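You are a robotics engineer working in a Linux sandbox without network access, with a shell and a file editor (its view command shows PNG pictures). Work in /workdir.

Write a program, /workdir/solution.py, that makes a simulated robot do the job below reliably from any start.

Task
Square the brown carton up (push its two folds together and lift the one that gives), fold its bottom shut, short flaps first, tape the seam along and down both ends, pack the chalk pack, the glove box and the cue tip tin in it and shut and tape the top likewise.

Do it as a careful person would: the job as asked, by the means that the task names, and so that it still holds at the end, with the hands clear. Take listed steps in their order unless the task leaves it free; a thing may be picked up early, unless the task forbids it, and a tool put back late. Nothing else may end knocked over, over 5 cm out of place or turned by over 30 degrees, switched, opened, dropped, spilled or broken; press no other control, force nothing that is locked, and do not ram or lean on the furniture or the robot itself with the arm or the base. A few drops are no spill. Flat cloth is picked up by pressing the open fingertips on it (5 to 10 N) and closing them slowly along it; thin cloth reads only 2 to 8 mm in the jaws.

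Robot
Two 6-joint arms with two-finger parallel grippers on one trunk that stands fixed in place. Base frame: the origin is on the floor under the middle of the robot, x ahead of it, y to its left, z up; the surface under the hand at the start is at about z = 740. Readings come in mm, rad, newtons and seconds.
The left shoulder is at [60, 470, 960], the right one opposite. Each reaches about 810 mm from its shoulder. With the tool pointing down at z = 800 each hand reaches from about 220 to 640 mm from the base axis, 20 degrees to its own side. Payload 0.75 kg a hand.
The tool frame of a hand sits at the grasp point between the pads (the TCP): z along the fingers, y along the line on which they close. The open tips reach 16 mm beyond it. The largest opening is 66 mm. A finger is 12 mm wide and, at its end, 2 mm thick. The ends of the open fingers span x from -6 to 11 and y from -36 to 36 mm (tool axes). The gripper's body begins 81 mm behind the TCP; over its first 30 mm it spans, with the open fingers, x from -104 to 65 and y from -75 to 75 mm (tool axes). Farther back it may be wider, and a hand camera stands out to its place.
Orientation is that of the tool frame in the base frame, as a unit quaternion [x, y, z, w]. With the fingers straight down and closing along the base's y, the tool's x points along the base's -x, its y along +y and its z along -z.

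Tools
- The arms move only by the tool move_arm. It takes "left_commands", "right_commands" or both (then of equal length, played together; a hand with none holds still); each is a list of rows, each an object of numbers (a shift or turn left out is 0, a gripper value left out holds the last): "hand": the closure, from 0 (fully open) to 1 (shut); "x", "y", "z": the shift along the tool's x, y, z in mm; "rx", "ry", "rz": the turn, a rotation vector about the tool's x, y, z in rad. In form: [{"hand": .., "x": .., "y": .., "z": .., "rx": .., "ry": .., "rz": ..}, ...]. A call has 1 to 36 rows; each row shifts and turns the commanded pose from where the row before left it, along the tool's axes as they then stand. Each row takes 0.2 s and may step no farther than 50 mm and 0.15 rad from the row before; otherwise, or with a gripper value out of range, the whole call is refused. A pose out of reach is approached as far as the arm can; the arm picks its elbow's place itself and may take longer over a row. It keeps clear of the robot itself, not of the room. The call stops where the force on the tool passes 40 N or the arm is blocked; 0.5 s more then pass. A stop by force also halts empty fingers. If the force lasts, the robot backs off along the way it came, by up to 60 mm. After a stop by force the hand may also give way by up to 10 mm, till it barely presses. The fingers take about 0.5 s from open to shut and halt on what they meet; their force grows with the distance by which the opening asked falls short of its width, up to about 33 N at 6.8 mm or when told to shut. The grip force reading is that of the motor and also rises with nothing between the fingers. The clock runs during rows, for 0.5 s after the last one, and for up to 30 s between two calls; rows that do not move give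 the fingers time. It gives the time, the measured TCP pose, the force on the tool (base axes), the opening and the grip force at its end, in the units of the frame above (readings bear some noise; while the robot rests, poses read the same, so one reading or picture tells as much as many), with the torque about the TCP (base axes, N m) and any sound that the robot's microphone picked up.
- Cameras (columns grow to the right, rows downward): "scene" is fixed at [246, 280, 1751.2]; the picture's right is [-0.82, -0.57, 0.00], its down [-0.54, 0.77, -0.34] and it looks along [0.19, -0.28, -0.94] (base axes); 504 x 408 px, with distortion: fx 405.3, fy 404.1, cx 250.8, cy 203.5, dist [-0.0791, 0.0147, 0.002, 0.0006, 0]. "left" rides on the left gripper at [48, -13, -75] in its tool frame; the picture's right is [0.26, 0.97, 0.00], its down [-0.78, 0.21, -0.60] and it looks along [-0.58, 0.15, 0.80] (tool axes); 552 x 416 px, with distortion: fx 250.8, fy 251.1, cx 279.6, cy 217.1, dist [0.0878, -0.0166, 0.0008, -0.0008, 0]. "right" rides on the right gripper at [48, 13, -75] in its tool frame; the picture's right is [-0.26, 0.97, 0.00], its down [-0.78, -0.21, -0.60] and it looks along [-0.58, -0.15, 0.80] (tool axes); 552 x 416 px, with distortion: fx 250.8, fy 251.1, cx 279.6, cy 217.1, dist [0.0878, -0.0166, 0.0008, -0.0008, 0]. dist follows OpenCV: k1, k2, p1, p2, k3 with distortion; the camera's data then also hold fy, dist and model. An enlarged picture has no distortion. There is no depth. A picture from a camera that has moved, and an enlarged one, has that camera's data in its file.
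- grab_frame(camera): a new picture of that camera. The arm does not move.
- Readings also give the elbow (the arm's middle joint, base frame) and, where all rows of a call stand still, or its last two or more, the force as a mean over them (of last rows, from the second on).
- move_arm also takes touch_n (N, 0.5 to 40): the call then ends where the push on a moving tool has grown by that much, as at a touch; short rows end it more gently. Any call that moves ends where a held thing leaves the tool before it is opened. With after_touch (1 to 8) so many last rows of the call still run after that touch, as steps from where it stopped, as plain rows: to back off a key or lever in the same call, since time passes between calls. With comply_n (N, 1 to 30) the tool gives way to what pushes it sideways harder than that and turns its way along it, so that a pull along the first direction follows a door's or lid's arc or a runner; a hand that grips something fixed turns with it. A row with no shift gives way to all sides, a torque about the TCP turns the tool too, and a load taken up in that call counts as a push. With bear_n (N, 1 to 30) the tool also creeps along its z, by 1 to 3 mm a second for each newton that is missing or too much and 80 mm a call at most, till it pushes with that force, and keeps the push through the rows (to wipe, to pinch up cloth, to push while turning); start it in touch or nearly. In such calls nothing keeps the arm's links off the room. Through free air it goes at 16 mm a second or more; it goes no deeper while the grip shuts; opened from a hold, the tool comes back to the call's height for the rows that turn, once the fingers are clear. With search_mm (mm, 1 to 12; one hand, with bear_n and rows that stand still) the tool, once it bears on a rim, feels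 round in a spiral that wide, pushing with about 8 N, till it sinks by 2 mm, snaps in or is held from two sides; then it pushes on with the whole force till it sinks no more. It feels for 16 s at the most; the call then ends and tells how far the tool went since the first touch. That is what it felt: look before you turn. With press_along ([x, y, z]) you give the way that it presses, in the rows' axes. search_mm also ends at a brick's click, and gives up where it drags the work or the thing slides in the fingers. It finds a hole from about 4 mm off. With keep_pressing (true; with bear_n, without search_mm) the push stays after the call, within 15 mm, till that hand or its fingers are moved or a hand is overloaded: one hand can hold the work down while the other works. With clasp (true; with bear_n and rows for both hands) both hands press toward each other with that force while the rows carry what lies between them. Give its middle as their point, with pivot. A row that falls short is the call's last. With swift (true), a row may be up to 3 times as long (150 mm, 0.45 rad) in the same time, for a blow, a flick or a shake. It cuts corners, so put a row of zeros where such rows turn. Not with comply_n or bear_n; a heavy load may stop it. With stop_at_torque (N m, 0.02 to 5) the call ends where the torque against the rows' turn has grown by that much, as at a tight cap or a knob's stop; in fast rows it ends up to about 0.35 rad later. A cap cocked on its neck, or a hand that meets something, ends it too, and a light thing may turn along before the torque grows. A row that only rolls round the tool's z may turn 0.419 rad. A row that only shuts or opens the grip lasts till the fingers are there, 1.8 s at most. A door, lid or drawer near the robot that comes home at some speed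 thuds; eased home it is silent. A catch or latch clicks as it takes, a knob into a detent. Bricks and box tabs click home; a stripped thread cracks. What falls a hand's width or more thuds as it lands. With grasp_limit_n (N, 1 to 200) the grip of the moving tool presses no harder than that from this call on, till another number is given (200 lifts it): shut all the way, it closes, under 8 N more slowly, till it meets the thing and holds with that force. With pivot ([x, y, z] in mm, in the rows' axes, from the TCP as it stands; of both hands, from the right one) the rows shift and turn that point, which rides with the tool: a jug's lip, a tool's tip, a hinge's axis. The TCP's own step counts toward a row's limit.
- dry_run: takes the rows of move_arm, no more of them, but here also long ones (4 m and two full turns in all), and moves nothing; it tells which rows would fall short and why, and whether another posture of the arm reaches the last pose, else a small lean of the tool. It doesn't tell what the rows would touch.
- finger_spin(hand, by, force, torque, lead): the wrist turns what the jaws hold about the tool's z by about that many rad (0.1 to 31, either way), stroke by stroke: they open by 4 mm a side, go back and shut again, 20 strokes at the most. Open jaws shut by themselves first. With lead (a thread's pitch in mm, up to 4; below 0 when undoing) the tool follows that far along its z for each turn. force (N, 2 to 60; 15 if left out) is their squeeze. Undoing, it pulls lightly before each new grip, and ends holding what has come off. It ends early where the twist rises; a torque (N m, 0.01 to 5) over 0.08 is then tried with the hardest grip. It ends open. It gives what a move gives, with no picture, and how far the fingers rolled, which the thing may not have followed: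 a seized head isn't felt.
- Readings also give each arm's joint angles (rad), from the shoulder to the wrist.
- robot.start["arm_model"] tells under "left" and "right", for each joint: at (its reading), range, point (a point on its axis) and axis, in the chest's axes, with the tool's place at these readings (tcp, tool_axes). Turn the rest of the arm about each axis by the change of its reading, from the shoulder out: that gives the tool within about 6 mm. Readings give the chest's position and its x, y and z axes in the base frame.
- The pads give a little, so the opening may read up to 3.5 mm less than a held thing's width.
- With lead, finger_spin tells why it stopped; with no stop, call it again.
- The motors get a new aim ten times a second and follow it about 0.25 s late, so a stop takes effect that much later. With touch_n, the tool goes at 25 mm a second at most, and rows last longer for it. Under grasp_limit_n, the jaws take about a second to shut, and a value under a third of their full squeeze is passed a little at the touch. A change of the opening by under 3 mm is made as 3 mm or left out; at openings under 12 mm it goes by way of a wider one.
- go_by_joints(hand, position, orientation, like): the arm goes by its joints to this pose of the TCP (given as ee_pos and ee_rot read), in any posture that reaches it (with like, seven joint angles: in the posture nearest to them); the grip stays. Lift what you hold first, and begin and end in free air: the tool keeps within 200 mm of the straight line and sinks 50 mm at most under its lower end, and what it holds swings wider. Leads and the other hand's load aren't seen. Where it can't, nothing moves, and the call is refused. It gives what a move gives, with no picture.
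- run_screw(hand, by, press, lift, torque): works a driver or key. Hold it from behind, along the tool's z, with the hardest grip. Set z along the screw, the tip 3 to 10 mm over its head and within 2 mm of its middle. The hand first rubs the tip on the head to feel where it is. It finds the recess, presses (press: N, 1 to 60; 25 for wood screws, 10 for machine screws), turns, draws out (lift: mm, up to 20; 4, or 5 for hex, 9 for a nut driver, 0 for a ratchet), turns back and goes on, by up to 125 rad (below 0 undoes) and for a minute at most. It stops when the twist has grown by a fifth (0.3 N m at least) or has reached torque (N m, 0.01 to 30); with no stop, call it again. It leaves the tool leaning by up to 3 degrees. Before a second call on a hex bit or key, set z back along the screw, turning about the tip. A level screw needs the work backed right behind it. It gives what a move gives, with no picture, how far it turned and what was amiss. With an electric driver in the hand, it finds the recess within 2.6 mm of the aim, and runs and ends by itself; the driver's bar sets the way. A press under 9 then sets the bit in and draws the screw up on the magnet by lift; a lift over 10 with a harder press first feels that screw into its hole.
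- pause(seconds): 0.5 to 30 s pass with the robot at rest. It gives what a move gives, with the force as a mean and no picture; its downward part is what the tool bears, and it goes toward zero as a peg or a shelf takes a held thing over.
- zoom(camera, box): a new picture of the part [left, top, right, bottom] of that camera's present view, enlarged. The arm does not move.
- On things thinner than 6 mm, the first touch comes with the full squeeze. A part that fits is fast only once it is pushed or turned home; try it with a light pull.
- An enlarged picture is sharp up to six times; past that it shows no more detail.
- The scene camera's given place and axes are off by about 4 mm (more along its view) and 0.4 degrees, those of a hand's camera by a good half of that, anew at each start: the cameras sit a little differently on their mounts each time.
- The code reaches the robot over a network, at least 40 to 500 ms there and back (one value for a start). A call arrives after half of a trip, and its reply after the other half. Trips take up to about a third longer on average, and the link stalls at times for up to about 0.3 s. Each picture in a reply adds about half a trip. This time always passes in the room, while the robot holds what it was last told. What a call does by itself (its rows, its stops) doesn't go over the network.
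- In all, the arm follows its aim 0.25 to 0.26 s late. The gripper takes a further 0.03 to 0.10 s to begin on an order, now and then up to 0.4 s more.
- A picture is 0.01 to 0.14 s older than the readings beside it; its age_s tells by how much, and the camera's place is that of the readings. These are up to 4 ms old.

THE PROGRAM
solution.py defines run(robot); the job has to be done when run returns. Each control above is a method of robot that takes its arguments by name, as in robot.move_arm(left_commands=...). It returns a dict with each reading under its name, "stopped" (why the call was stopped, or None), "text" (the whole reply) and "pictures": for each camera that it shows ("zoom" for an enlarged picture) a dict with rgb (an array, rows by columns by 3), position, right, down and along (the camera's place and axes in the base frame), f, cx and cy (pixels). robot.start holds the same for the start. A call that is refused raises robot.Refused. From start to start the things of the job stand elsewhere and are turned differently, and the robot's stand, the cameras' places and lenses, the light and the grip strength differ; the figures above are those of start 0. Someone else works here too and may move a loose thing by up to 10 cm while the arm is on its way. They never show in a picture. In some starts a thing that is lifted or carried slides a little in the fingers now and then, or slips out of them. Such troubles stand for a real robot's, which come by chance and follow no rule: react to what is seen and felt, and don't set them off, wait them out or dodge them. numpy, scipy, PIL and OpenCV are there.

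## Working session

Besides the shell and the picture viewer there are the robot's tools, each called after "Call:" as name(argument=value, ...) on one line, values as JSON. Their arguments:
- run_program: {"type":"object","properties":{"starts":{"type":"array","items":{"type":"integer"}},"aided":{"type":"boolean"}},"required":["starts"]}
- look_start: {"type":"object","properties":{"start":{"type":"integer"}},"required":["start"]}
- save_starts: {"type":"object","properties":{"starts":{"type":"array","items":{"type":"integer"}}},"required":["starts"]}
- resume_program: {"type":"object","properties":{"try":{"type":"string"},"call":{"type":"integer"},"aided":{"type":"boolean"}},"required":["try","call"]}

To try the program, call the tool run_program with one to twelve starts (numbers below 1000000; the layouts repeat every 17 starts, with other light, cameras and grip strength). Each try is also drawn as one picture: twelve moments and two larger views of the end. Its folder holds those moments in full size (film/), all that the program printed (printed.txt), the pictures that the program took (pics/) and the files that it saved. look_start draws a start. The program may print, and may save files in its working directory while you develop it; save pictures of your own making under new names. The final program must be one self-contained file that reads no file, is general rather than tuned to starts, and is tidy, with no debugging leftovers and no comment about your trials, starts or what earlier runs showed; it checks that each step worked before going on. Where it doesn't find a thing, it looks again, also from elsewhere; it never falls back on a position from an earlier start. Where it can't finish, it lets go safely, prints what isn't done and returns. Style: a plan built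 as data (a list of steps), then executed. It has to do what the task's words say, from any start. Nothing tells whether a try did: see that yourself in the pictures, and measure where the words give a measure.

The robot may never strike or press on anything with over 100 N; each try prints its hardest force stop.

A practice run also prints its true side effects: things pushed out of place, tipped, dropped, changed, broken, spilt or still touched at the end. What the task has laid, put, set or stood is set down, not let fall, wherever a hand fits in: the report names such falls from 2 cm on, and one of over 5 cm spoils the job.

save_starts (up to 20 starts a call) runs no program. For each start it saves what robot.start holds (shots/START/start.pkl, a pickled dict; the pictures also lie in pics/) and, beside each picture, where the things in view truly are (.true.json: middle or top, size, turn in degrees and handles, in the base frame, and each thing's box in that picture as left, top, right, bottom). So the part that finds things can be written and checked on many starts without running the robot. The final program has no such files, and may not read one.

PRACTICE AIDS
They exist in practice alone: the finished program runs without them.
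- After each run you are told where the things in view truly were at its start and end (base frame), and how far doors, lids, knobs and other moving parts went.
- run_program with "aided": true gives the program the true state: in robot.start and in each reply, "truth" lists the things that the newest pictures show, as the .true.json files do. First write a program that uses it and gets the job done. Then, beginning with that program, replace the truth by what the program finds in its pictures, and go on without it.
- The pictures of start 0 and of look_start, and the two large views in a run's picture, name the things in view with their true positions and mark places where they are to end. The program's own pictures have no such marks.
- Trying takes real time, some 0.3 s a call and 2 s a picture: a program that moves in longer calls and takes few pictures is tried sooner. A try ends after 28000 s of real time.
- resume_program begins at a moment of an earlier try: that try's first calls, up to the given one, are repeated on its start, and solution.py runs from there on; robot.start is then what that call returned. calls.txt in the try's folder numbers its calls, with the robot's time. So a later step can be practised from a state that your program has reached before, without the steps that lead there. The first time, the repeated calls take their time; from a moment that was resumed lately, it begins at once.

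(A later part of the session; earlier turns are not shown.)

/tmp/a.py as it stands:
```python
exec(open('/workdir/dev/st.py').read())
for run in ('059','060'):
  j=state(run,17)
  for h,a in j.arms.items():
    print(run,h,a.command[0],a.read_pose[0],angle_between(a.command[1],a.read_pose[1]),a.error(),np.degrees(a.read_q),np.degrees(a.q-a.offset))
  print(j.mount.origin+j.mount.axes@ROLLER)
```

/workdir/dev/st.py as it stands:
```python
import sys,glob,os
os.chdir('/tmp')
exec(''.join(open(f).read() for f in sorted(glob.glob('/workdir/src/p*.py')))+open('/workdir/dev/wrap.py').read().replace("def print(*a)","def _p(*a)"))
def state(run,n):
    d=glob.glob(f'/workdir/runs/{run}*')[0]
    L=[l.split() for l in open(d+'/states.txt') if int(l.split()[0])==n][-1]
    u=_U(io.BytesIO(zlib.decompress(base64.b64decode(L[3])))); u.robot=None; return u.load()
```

```bash
cd /workdir; ls; wc -l src/*.py; cat tools/mk.sh; cat dev/a.py; cat dev/wrap.py
```

```text
dev
pics
runs
shots
solution.py
src
src_ctx11
src_ctx12
src_ctx15
start0
tools
  236 src/p1_base.py
  519 src/p2_see.py
  260 src/p3_job.py
   67 src/p4_steps.py
  242 src/p5_items.py
  326 src/p6_carton.py
  381 src/p7_tape.py
   68 src/p8_pack.py
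   63 src/p9_plan.py
 2162 total
#!/bin/bash
# mk.sh [python lines appended]
cd /workdir; cat src/p*.py dev/wrap.py dev/resume.py > solution.py; for l in "$@"; do if [ -f "$l" ]; then cat "$l"; else echo "$l"; fi >> solution.py; done; python3 -c "import ast;ast.parse(open('solution.py').read())"
_travel=Job.travel
def travel(s,**g):
    _travel(s,**g)
    for h in g:
        a=s.arms[h]; e=norm(a.error()); r=angle_between(a.pose()[1],a.aim.R)
        if e>13 or r>2.5: print(f'  ASTRAY {h} #{NC[0]} {a.error()} {r:.1f}',np.degrees(a.read_q).round())
Job.travel=travel
_mg=measure_gun; FITS=[]
_rf2=refine
def refine(*a,**k): FITS.append(_rf2(*a,**k)); del FITS[:-7]; return FITS[-1]
def measure_gun(job):
    try: _mg(job)
    finally: f=max(FITS,key=lambda f:f.edges); print(f'  mount droop {job.mount.droop:.0f} @{NC[0]} n{f.edges} s{f.share:.2f} x{f.x[2]:.0f}')
_roll=roll
def roll(job,c,way,holder=None,step=6):
    _roll(job,c,way,holder,step); print('  roll',way[-1][:3],job.arms['right'].error(),job.arms['left'].error(),job.arms['right'].opening)
RETRY=True; ATTEMPTS=2

# ======================= dev wrapper
import pickle, base64, io, time, zlib, traceback
np.set_printoptions(precision=1, suppress=True, linewidth=220)
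_log=open('log.txt','a'); T={}; J=[None]; NC=[0]
def print(*a): _log.write(' '.join(str(x) for x in a)+'\n'); _log.flush()
class Proxy:
    def __init__(s,r): s._r=r; s.start=r.start; s.Refused=r.Refused; s.t=r.start.get('clock',0); s.last=r.start
    def __getattr__(s,n):
        f=getattr(s._r,n)
        def g(**k):
            t0=s.t; r=f(**k); NC[0]+=1; s.t=r.get('clock',s.t)
            if 'left_ee_pos' in r: s.last=r
            if r.get('truth'):
                for t in r['truth']: T[t['name']]=dict(t,n=NC[0])
            for key in r:
                if ('sound' in key or 'heard' in key) and r[key]: print('  SOUND',key,s.t,str(r[key])[:100])
            odd=[l for l in r.get('text','').splitlines() if l.strip() and l.split(':')[0] not in r and 'picture' not in l[:30]]
            if odd: open('texts.txt','a').write(f"#{NC[0]} {n} {' | '.join(odd)[:600]}\n")
            if n=='move_arm' and not r.get('stopped') and s.t-t0<0.2*max(len(k.get(h+'_commands',[])) for h in SIDE): print('  SHORT',s.t-t0,r['text'][:900])
            if r.get('stopped'): print('  STOP',s.t,r['stopped'][:250])
            return r
        return g
class _P(pickle.Pickler):
    def persistent_id(s,o):
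        if isinstance(o,Proxy): return 'robot'
        if isinstance(o,View): return 'none'
        if isinstance(o,type) and globals().get(o.__name__) is o: return 'c'+o.__name__
class _U(pickle.Unpickler):
    def persistent_load(s,i): return s.robot if i=='robot' else None if i=='none' else globals()[i[1:]]
def dump(job,i):
    b=io.BytesIO(); _P(b).dump(job); open('states.txt','a').write(f'{i} {NC[0]} {job.robot.t} {base64.b64encode(zlib.compress(b.getvalue())).decode()}\n')
def tstate():
    s=''; c=T.get('brown carton'); n=max([t['n'] for t in T.values()]+[0])
    for k,t in sorted(T.items(),key=lambda v:v[0].split()[::-1]):
        if 'now' in t and t['n']>=n-3 and abs(t['now'])>0.9:
            w=k.split()[2:]; s+=f" {''.join(x[0] if x!='bottom' else 'B' for x in w[:-1])}{'W' if w[-1]=='wall' else ''}={t['now']:.0f}"
    for k in ITEMS:
        t=T.get(k); f=T.get('brown carton')
        if t and f and t['n']>=n-3 and t['centre'][1]<90 and J[0].carton.stance==UPRIGHT:
            s+=f" {k[:2]}{np.r_[J[0].carton.local(np.array(t['centre'])),t['centre'][2]].round()}"
    return s
def tpose(c):
    n=max([t['n'] for t in T.values()]+[0]); g=lambda k:T[k] if k in T and T[k]['n']>=n-3 else None
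    f=g('brown carton')
    if not f: return None
    if c.stance==LYING: return np.array([*f['centre'][:2],c.pose[2]+wrap(f['yaw']+90-c.pose[2],180)])
    yaw=c.pose[2]+wrap(f['yaw']-c.pose[2],180); w=heading(yaw+90); p=np.array(f['centre'],float); p=p+w*76.75*np.sign((c.point(0,0,0)-p)@w)
    return np.array([p[0],p[1],yaw])
def show(tag,hands=SIDE):
    j=J[0]
    for h in hands:
        a=j.arms[h]; print(f"  {tag} t={j.robot.t:.0f} {h[0]} aim{a.aim.p} err{a.error()} re{angle_between(a.pose()[1],a.aim.R):.1f} F{np.array(j.robot.last[h+'_ft_force'])} op{a.opening}")
def snap(tag,target=None,radius=200):
    j=J[0]; j.views(j.carton_middle() if target is None else target,radius,()); t=tpose(j.carton)
    print(f'  {tag} t={j.robot.t:.0f} #{NC[0]}',None if t is None else t,'tilt',T.get('brown carton',{}).get('tilt'),tstate())
_refine=refine; LASTFIT=[None]
def refine(*a,**k): LASTFIT[0]=_refine(*a,**k); return LASTFIT[0]
def fs(): f=LASTFIT[0]; return f'n{f.edges} s{f.share:.2f} d{f.doubt[:3].max():.1f}' if f else ''
_find_carton=find_carton
def find_carton(views,e):
    c=_find_carton(views,e); x=LASTFIT[0].x; t=tpose(e.given(x))
    print(f'  carton #{NC[0]}',x,fs(),'' if c else 'REJECT','err',None if t is None else x[:3]-t,tstate()); return c
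_find_thing=find_thing
def find_thing(views,names,g):
    LASTFIT[0]=None; s=_find_thing(views,names,g); name=s.name if s else names[0]; t=T.get('red tape gun' if 'gun' in name else name)
    if t and name==UPTURNED_GUN: t=dict(t,centre=list(np.array(t['centre'])+turn(Z*t['yaw'])@[-152,0,0]),yaw=t['yaw']+180)
    if t and name==GUN_ON_EDGE: t=dict(t,centre=list(np.array(t['centre'])+turn(Z*t['yaw'])@[37,0,0]))
    x=s.pose if s else None
    print(f'  {name} #{NC[0]}',x,f'm{s.merit/1000:.0f}' if s else fs(),'err',None if x is None or t is None else np.r_[x[:2]-t['centre'][:2],wrap(x[2]-t['yaw'],KINDS[name].period or 1e-6)],'' if x is not None else t and np.array(t['centre'])); return s
_fit_trims=fit_trims
def fit_trims(views,m,c):
    r=_fit_trims(views,m,c); t=tpose(c); print('  trims',len(views),f'res {r[2]:.2f}','err',None if t is None else r[0]-t,r[1]['left'][6:],r[1]['right'][6:]); return r
import json
_view=Job.view
def view(s,camera,box=None):
    v=_view(s,camera,box); open('views.txt','a').write(json.dumps([NC[0],camera,np.median(s.greys[camera] or [np.full(3,135.)],0).tolist(),None if v.joints is None else v.joints.tolist(),v.C.tolist(),v.R.tolist()])+'\n'); return v
Job.view=view
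FIRST,LAST=0,99
def run(robot):
    px=Proxy(robot); first=0
    if robot.start.get('clock',0)>0:
        first,NC[0],_,b=RESUME; u=_U(io.BytesIO(zlib.decompress(base64.b64decode(b)))); u.robot=px; job=u.load(); [job.__dict__.setdefault(k,v) for k,v in Job(px).__dict__.items()]; job.view('scene')
    else: job=Job(px)
    J[0]=job
    for i,step in list(enumerate(PLAN))[first:LAST+1]:
        dump(job,i); print(f'== {i} {step.title} t={px.t:.0f} #{NC[0]}')
        try: ok=carry_out(job,step) if RETRY else step.action(job,*step.arguments) or True
        except Exception: print(" <".join(f.name for f in traceback.extract_tb(__import__("sys").exc_info()[2])[1:]),"\nEXC",traceback.format_exc().splitlines()[-1]); return
        if not ok: print('GAVE UP'); return
    dump(job,i+1); print(f'== end t={px.t:.0f} #{NC[0]}')
RETRY=False
```

```bash
cd /workdir; cat src/p3_job.py
```

```text
# ---------------------------------------------------------------- moving and looking

def mirrored(*points):
    return [(x, s * y, z) for x, y, z in points for s in (1, -1)]


HAND_POINTS = np.array(mirrored((-6, 35, 16), (11, 35, 16), (0, 41, -3), (0, 49, -25), (0, 62, -65), (22, 75, -85),
                                (-22, 75, -85), (-60, 30, -85), (-104, 30, -85), (-104, 30, -130), (65, 30, -72),
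                                (0, 35, -200)), float)
LOOKOUTS = {"left": ((265, 235), (345, 300), (225, 170)), "right": ((265, -325), (345, -380), (225, -235))}
WORK_SPOT = np.array([410.0, -50, 820])


def camera_mount(hand):
    """The place and the axes (right, down, along) of a hand's camera in its tool frame."""
    s = SIDE[hand]
    return np.array([48.0, -13 * s, -75]), frame([-0.577, 0.153 * s, 0.802], [0.256 * s, 0.967, 0])


def camera_aim(hand, eye, target, roll):
    """The aim that puts a hand's camera at `eye` with the target in the part of the picture clear of the fingers."""
    place, axes = camera_mount(hand)
    R = frame(target - eye, cross(Z, target - shoulder(hand))) @ turn(Z * roll) @ turn(-X * 17) @ axes.T
    return Aim(eye - R @ place, R, grip=0)


def gaze(hand, eye, target):
    """An aim within reach that looks at the target from about `eye`."""
    homewards = unit((shoulder(hand) - eye) * [1, 1, 0])
    aims = [camera_aim(hand, eye + homewards * back, target, roll)
            for back in (0, 25, 50, 80, 115, 150) for roll in (0, 25, -25, 50, -50, 75, -75)]
    return max(aims, key=lambda aim: min(joint_margin(inverse(hand, aim.p, aim.R)), 6))


def rooms_left(points, floor, back=630):
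    """How far points keep from the floor height, the leaflet at the back, the wall on the left and the robot's platform."""
    x, y, z = points.T
    return [room.min() for room in (z - floor, back + 0.3 * (z - TABLE) - x, 610 - y, np.maximum(x - 200, z - 835))]


def elbow_room(hand, q):
    return 590 - chain(hand, q)[2][2][1]


class Job:
    """The robot, its arms and what is known of the things on the table."""

    def __init__(self, robot):
        self.robot = robot
        self.arms = {hand: Arm(hand, robot.start) for hand in SIDE}
        self.trims = {"scene": np.zeros(6), "left": np.zeros(12), "right": np.zeros(12)}
        self.greys = {camera: [] for camera in self.trims}
        self.scene = None
        self.carton = Carton(LYING, np.array([400.0, -60, 0]), 2.0)
        self.things = {}
        self.packed, self.offered = [], set()
        self.grasp = self.mount = self.gun_home = self.gun_rest = None
        self.held = {}
        self.sounds = ""

    def take(self, reply):
        if "left_ee_pos" in reply:
            for arm in self.arms.values():
                arm.read(reply)
        self.sounds += f" {reply.get('heard') or ''}"
        return reply

    def wait(self, seconds):
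        self.take(self.robot.pause(seconds=seconds))

    def anchor(self, arm):
        """Gives an arm its commanded pose outright, since rows only change it."""
        p, R = arm.command
        with suppress(self.robot.Refused):
            reply = self.robot.go_by_joints(hand=arm.hand, position=p.tolist(), like=arm.angles,
                                            orientation=Rotation.from_matrix(R).as_quat().tolist())
            arm.anchored = not self.take(reply)["stopped"]

    def play(self, paths, **options):
        """Runs one aim a row for each hand given; a stop on the way or a row that falls short is a setback."""
        for hand in paths:
            if not self.arms[hand].anchored:
                self.anchor(self.arms[hand])
        n = max(map(len, paths.values()))
        for first in range(0, n, 36):
            try:
                rows = {hand + "_commands": [self.arms[hand].row(path[min(i, len(path) - 1)])
                                             for i in range(first, min(n, first + 36))] for hand, path in paths.items()}
                reply = self.take(self.robot.move_arm(**rows, **options))
                stopped = reply["stopped"] or next((line for line in reply["text"].splitlines() if "out of reach" in line), None)
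            except (Setback, self.robot.Refused) as trouble:
                stopped = str(trouble)
            if stopped:
                for hand in paths:
                    self.arms[hand].restart()
                raise Setback(f"a move was stopped: {stopped}")

    def move(self, step=35, hold=0, **aims):
        """Straight moves through the aims of one hand or of both in step; `step` is in mm a row, per leg."""
        aims = {hand: v if isinstance(v, list) else [v] for hand, v in aims.items()}
        steps = step if isinstance(step, tuple) else (step,)
        paths, here = {hand: [] for hand in aims}, {hand: self.arms[hand].aim for hand in aims}
        for leg in range(max(map(len, aims.values()))):
            there = {hand: v[min(leg, len(v) - 1)] for hand, v in aims.items()}
            n = max(here[hand].rows_to(there[hand], steps[min(leg, len(steps) - 1)]) for hand in aims)
            for hand in aims:
                paths[hand] += [here[hand].towards(there[hand], k / n) for k in range(1, n + 1)]
            here = there
        self.play({hand: path + path[-1:] * hold for hand, path in paths.items()})

    def grip(self, hand, closure, rows=4, **options):
        self.play({hand: [self.arms[hand].aim.but(grip=closure)] * rows}, **options)

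    def hand_points(self, hand, q):
        p, R = forward(hand, q)
        return p + np.vstack([HAND_POINTS, self.arms[hand].carried]) @ R.T

    def route(self, hand, goal, others):
        """A path by the joints to the goal, raised as far as it takes to keep clear of everything."""
        arm, carton = self.arms[hand], self.carton.shape()
        start, end = arm.q, arm.joints_for(goal)
        if arm.margin(end) < -3:
            raise Setback(f"the {hand} arm cannot reach {np.round(goal.tcp)}")

        def clearances(q):
            points = self.hand_points(hand, q)
            apart = np.linalg.norm(points[:, None] - others, axis=2).min(initial=999) - 60
            return np.array([*rooms_left(points, TABLE + 50), elbow_room(hand, q), carton.distance(points) - 10, apart])

        def raised(q, lift):
            return q + [0, -lift, np.clip(np.radians(160) - q[2], 0, 0.4 * lift), 0, 0, 0]

        def fill(stops):
            path = []
            for a, b in zip(stops, stops[1:]):
                poses = [Aim(*forward(hand, a + (b - a) * t)) for t in np.linspace(0, 1, 9)]
                span = max(max(norm(v.p - u.p) / 36, angle_between(u.R, v.R) / 7) for u, v in zip(poses, poses[1:]))
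                n = int(np.ceil(max(8 * span, np.abs(b - a).max() / 0.2, 1)))
                path += [a + (b - a) * k / n for k in range(1, n + 1)]
            return path

        enough, best = np.minimum(np.minimum(clearances(start), clearances(end)) - 2, 20), (-np.inf, [])
        for up, over in ((0, 0), (0, 0.2), (0.2, 0), (0.2, 0.2), (0, 0.45), (0.45, 0), (0.45, 0.45), (0.75, 0.75)):
            path = fill([start] + [raised(start, up)] * bool(up) + [raised(end, over)] * bool(over) + [end])
            best = max(best, (min((clearances(q) - enough).min() for q in path), path), key=lambda option: option[0])
            if best[0] >= 0:
                break
        return [Aim(*forward(hand, q), grip=goal.grip) for q in best[1][:-1]] + [goal]

    def travel(self, **goals):
        """Free moves of one hand or both to their goals."""
        still = [self.hand_points(hand, arm.q) for hand, arm in self.arms.items() if hand not in goals]
        others = np.vstack(still + [np.zeros((0, 3))])
        self.play({hand: self.route(hand, goal, others) for hand, goal in goals.items()})

    def free_hands(self):
        return [hand for hand in SIDE if hand not in self.held]

    def look_out(self, target=WORK_SPOT, choice=0):
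        height = min(target[2] + 390, 1240)
        goals = {hand: gaze(hand, np.array([*LOOKOUTS[hand][choice], height]), target) for hand in self.free_hands()}
        goals = {hand: goal for hand, goal in goals.items()
                 if np.abs(self.arms[hand].joints_for(goal) - self.arms[hand].q).max() > 0.05}
        if goals:
            self.travel(**goals)

    def view(self, camera, box=None):
        """A new view from a camera, whole or enlarged."""
        if box is None:
            picture = self.take(self.robot.grab_frame(camera=camera))["pictures"][camera]
            grey = table_grey(picture["rgb"])
            self.greys[camera] += [] if grey is None else [grey]
        else:
            picture = self.take(self.robot.zoom(camera=camera, box=box))["pictures"]["zoom"]
        white = np.median(self.greys[camera] or [np.full(3, 135.0)], 0)
        view = View(camera, picture, white, self.arms[camera].read_q if camera in SIDE else None)
        view.C, view.R = view.corrected(self.trims[camera])
        if camera == "scene" and box is None:
            self.scene = view
        return view

    def views(self, target, radius, hands):
        """Views from the hands as they stand, and from the scene camera enlarged round the target."""
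        middle = self.scene.project(target)
        half = radius * self.scene.f / norm(target - self.scene.C) * self.scene.size / self.scene.size[1]
        low, high = np.maximum(middle - half, 0), np.minimum(middle + half, self.scene.size)
        scene = [self.view("scene", [int(v) for v in (*low, *high)])] if (high - low > 20).all() else []
        return scene + [self.view(hand) for hand in hands]

    def views_past_carton(self, target, radius, hand):
        """Views of a loose thing, which the carton may hide in part from the scene camera."""
        views = self.views(target, radius, [hand])
        for view in views[:-1]:
            view.blank(self.carton.shape())
        return views

    def carton_middle(self):
        c = self.carton
        if c.stance == LYING:
            return c.point(0, -75 * cos(c.skew), TABLE + 75 * sin(c.skew))
        return c.point(0, 0, c.crease - 40)

    def glance_at_carton(self):
        """The carton as it shows from where the hands are, or None."""
        return find_carton(self.views(self.carton_middle(), 250, self.free_hands()), self.carton)

    def locate_carton(self):
        for choice in range(3):
            self.look_out(self.carton_middle(), choice)
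            found = self.glance_at_carton()
            if found:
                self.carton = found
                return found
        raise Setback("the carton is not to be seen as it should be")

    def approach_carton(self, hovers):
        """Brings the hands to their hovers by the carton and makes sure that it is still there."""
        before = self.carton
        self.travel(**hovers(before))
        found = self.glance_at_carton()
        if found is None or norm(found.pose - before.pose) > 4:
            if norm(self.locate_carton().pose - before.pose) > 8:
                raise Setback("the carton has been moved")
            self.travel(**hovers(self.carton))
        return self.carton

    def surveys(self, hand):
        """Views of one hand's side of the table, from place after place."""
        middle = np.array([470.0, 200 if hand == "left" else -460, TABLE])
        for dx, dy, height in ((-120, 0, 380), (-20, 110, 330), (-170, -90, 330), (-80, -70, 300), (-160, 150, 300), (-60, -200, 380)):
            eye = middle + [dx, dy * SIDE[hand], height]
            self.travel(**{hand: gaze(hand, eye, middle + [0, dy * SIDE[hand] / 2, 0])})
            yield self.views_past_carton(middle, 270, hand)

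    def locate(self, names):
        """Finds things that are to be packed, looking until all are seen."""
        missing = list(names)
        for views in self.surveys("left"):
            for name in list(missing):
                found = find_thing(views, [name], self.things)
                if found:
                    self.things[name] = found.pose
                    missing.remove(name)
            if not missing:
                return
        raise Setback("not to be seen: " + ", ".join(missing))

    def withdraw(self):
        """Takes all pushes off and backs the hands out along their fingers and upwards."""
        for hand, arm in self.arms.items():
            aim = Aim(*arm.pose())
            if aim.p[2] > TABLE + 300:
                continue
            for back, up in ((50, 70), (0, 90), (80, 20), (30, 20)):
                path = [aim, aim.but(Z * up / 4 - aim.R[:, 2] * back / 2), aim.but(Z * up - aim.R[:, 2] * back)]
                if arm.ease(path) > 0:
                    self.move(12, **{hand: path})
                    break
```

```bash
cd /workdir; cat src/p1_base.py; cat src/p9_plan.py
```

```text
"""Square up a flat carton, fold and tape its bottom, pack three things, fold and tape its top.

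Lengths are in mm, forces in N, joint angles in rad and all other angles in degrees.
"""
from collections import namedtuple
from contextlib import suppress
from dataclasses import dataclass, field, replace
from functools import lru_cache
from itertools import product

import cv2
import numpy as np
from scipy.spatial.transform import Rotation

X, Y, Z = np.eye(3)
ZERO = np.zeros(3)
SIDE = {"left": 1, "right": -1}
TABLE = 740.0


class Setback(Exception):
    """A step did not go as it should."""


# ---------------------------------------------------------------- geometry

def cos(degrees):
    return np.cos(np.radians(degrees))


def sin(degrees):
    return np.sin(np.radians(degrees))


def norm(v):
    return float(np.linalg.norm(v))


def unit(v):
    return np.asarray(v, float) / norm(v)


def cross(a, b):
    return np.array([a[1] * b[2] - a[2] * b[1], a[2] * b[0] - a[0] * b[2], a[0] * b[1] - a[1] * b[0]])


def heading(degrees):
    return np.array([cos(degrees), sin(degrees), 0.0])


def wrap(degrees, period=360):
    return (degrees + period / 2) % period - period / 2


def turn(vector):
    """The rotation by a rotation vector given in degrees."""
    return cv2.Rodrigues(np.radians(np.asarray(vector, float)))[0]


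def angle_between(A, B):
    return np.degrees(np.arccos(np.clip((np.trace(A.T @ B) - 1) / 2, -1, 1)))


def frame(z, x):
    """The axes with the given z whose x is as near to the given one as can be."""
    z = unit(z)
    y = unit(cross(z, x))
    return np.column_stack([cross(y, z), y, z])


def leaning(towards, degrees):
    """The direction of fingers that point down and lean their tips that far towards a side."""
    return towards * sin(degrees) - Z * cos(degrees)


# ---------------------------------------------------------------- kinematics

UPPER_ARM, FOREARM, HAND = np.array([59.55, 0.0, 300.0]), 300.0, 199.7
JOINT_LOW = np.radians([-175, -104, 22, -175, 6, -175])
JOINT_HIGH = np.radians([175, 70, 178, 175, 126, 175])
JOINT_STIFFNESS = np.array([80.0, 450, 350, 60, 90, 15])
JOINT_FRICTION = np.array([0.004, 0.0095, 0.009, 0.004, 0.004, 0.007])
JOINT_SAG = np.array([0, 0.0355, 0.038, 0.11, 0.075, 0])


def shoulder(hand):
    return np.array([60.0, 470.0 * SIDE[hand], 960.0])


def about_y(a):
    c, s = np.cos(a), np.sin(a)
    return np.array([[c, 0, s], [0, 1, 0], [-s, 0, c]])


def about_z(a):
    c, s = np.cos(a), np.sin(a)
    return np.array([[c, -s, 0], [s, c, 0], [0, 0, 1]])


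def chain(hand, q):
    """The tool's place and axes, and a point on each joint's axis with that axis."""
    waist = about_z(q[0])
    forearm = waist @ about_y(q[1] + q[2])
    rolled = forearm @ about_z(q[3])
    R = rolled @ about_y(q[4]) @ about_z(q[5])
    base = shoulder(hand)
    elbow = base + waist @ about_y(q[1]) @ UPPER_ARM
    wrist = elbow + FOREARM * forearm[:, 2]
    axes = [Z, waist[:, 1], waist[:, 1], forearm[:, 2], rolled[:, 1], R[:, 2]]
    return wrist + HAND * R[:, 2], R, [base, base, elbow, wrist, wrist, wrist], axes


def forward(hand, q):
    return chain(hand, q)[:2]


def inverse(hand, p, R):
    """The joint angles for a tool pose; out of reach, the elbow leaves its range."""
    d = p - HAND * R[:, 2] - shoulder(hand)
    upper, crook = norm(UPPER_ARM), np.arctan2(UPPER_ARM[0], UPPER_ARM[2])
    bend = np.arccos(np.clip((d @ d - upper ** 2 - FOREARM ** 2) / (2 * upper * FOREARM), -1, 1))
    inner = np.arctan2(FOREARM * np.sin(bend), upper + FOREARM * np.cos(bend))
    arm = [np.arctan2(d[1], d[0]), np.arctan2(norm(d[:2]), d[2]) - inner - crook, bend + crook]
    M = (about_z(arm[0]) @ about_y(arm[1] + arm[2])).T @ R
    return np.array(arm + [np.arctan2(M[1, 2], M[0, 2]), np.arccos(np.clip(M[2, 2], -1, 1)), np.arctan2(M[2, 1], -M[2, 0])])


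def joint_margin(q):
    return np.degrees(min((q - JOINT_LOW).min(), (JOINT_HIGH - q).min()))


@dataclass
class Aim:
    """Where the tool's point `at` is to be, the tool's axes, its push there and its closure."""
    p: np.ndarray
    R: np.ndarray
    push: np.ndarray = field(default_factory=ZERO.copy)
    grip: float = None
    at: np.ndarray = field(default_factory=ZERO.copy)

    @property
    def tcp(self):
        return self.p - self.R @ self.at

    def but(self, shift=ZERO, **changes):
        return replace(self, p=self.p + shift, **changes)

    def towards(self, other, t):
        p = self.tcp + self.R @ other.at
        R = self.R @ Rotation.from_rotvec(Rotation.from_matrix(self.R.T @ other.R).as_rotvec() * t).as_matrix()
        return Aim(p + (other.p - p) * t, R, self.push + (other.push - self.push) * t, other.grip, other.at)

    def rows_to(self, other, step):
        span = max(norm(other.tcp - self.tcp) / step, angle_between(self.R, other.R) / 7,
                   norm(other.push - self.push) / 3, 1)
        return int(np.ceil(span - 1e-6))


class Arm:
    """One arm: turns true tool poses and pushes into rows for its soft, slightly misread joints."""

    def __init__(self, hand, reading):
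        self.hand = hand
        self.offset = np.zeros(6)
        self.lag = np.zeros(6)
        self.weight, self.weight_at = 0.0, ZERO
        self.carried = np.zeros((0, 3))
        self.read(reading)
        self.restart()

    def read(self, reading):
        h = self.hand
        self.read_pose = np.array(reading[h + "_ee_pos"], float), Rotation.from_quat(reading[h + "_ee_rot"]).as_matrix()
        self.read_q = inverse(h, *self.read_pose)
        self.opening, self.angles = reading[h + "_opening"], reading[h + "_joint angles"]

    def restart(self):
        """Go on from where the arm stands; the robot's commanded pose is then known only roughly."""
        self.command, self.anchored = self.read_pose, False
        self.q = self.read_q + self.offset
        self.aim = Aim(*self.pose())

    def trim(self, offset):
        self.q = self.q + offset - self.offset
        self.aim = Aim(*forward(self.hand, self.q))
        self.offset = offset

    def pose(self):
        return forward(self.hand, self.read_q + self.offset)

    def error(self):
        p, R = self.pose()
        return p + R @ self.aim.at - self.aim.p

    def margin(self, q):
        return joint_margin(q - self.offset)

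    def joints_for(self, aim):
        return inverse(self.hand, aim.tcp, aim.R)

    def ease(self, aims):
        """How far, in degrees, a path keeps from the joints' limits and from jumps of the wrist."""
        q = self.joints_for(aims[0])
        worst = self.margin(q)
        for a, b in zip(aims, aims[1:]):
            n = a.rows_to(b, 40)
            for k in range(1, n + 1):
                if worst < 0:
                    return worst
                last, q = q, self.joints_for(a.towards(b, k / n))
                worst = min(worst, self.margin(q), 45 - np.degrees(np.abs(q - last).max()))
        return worst

    def row(self, aim):
        q = self.joints_for(aim)
        if self.margin(q) < -3 or np.abs(q - self.q).max() > 0.8:
            raise Setback(f"the {self.hand} arm cannot reach {np.round(aim.tcp)}")
        self.lag = np.clip(self.lag + (q - self.q) / 0.003, -1, 1)
        self.q, self.aim = q, aim
        p, R, points, axes = chain(self.hand, q)

        def torques(at, force):
            return np.array([axis @ cross(at - point, force) for point, axis in zip(points, axes)]) / 1000

        give = (torques(aim.p, aim.push) + torques(p + R @ self.weight_at, Z * self.weight)) / JOINT_STIFFNESS
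        sag = torques(p - R[:, 2] * 120, Z) * JOINT_SAG
        p, R = forward(self.hand, q - self.offset + give + sag + JOINT_FRICTION * self.lag)
        p0, R0 = self.command
        shift, spin = R0.T @ (p - p0), Rotation.from_matrix(R0.T @ R).as_rotvec()
        shift *= 49.5 / max(49.5, norm(shift))
        spin *= 0.149 / max(0.149, norm(spin))
        self.command = p0 + R0 @ shift, R0 @ Rotation.from_rotvec(spin).as_matrix()
        row = dict(zip(("x", "y", "z", "rx", "ry", "rz"), map(float, [*shift, *spin])))
        if aim.grip is not None:
            row["hand"] = float(aim.grip)
        return row


# ---------------------------------------------------------------- the plan

Step = namedtuple("Step", "title action arguments")

PLAN = [Step(title, action, arguments) for title, action, *arguments in (
    ("learn how the arms and cameras are misread", calibrate),
    ("clear the work area", clear_work_area),
    ("square the carton up", square),
    ("stand it bottom up", tumble, onto_its_top, Carton(INVERTED, FOLDING_POSE)),
    ("fold the bottom's short flaps", fold_short_flaps, 155),
    ("fold the bottom's long flaps", fold_long_flaps),
    ("tape the bottom", tape_seam),
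    ("lay the tape gun down", put_gun, gun_aside),
    ("check the bottom's tape", inspect_tape),
    ("stand it on its bottom", tumble, onto_its_bottom, Carton(UPRIGHT, PACKING_POSE)),
    ("spread the top's long flaps", spread_long_flaps),
    ("pack the chalk pack", pack, CHALK, -30, -30, 0),
    ("pack the glove box", pack, GLOVE, 30, -29, 0),
    ("pack the cue tip tin", pack, TIN, 42, 42, 11),
    ("fold the top's short flaps", fold_short_flaps, 148),
    ("fold the top's long flaps", fold_long_flaps),
    ("tape the top", tape_seam),
    ("lay the tape gun down", put_gun, gun_aside),
    ("check the top's tape", inspect_tape),
    ("have the tape gun back in its place", put_gun, gun_home),
    ("take the hands clear", Job.look_out),
)]
ATTEMPTS = 4


def succeeds(job, title, action, *arguments):
    try:
        action(job, *arguments)
        return True
    except (Setback, job.robot.Refused, ValueError) as trouble:
        print(f"Setback while trying to {title}: {trouble}")
        return False


def let_go(job):
    """Backs the hands out and lays down whatever they still hold."""
    for title, action in (("back out", Job.withdraw), ("set a thing down", set_down), ("lay the tape gun down", recover_gun)):
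        any(succeeds(job, title, action) for _ in range(2))


def carry_out(job, step):
    for _ in range(ATTEMPTS):
        if succeeds(job, step.title, step.action, *step.arguments):
            return True
        let_go(job)
    return False


def run(robot):
    job = Job(robot)
    for i, step in enumerate(PLAN):
        if not carry_out(job, step):
            succeeds(job, PLAN[-1].title, PLAN[-1].action)
            print("Not done: " + "; ".join(later.title for later in PLAN[i:]))
            return
    print("The carton is packed and taped.")
```

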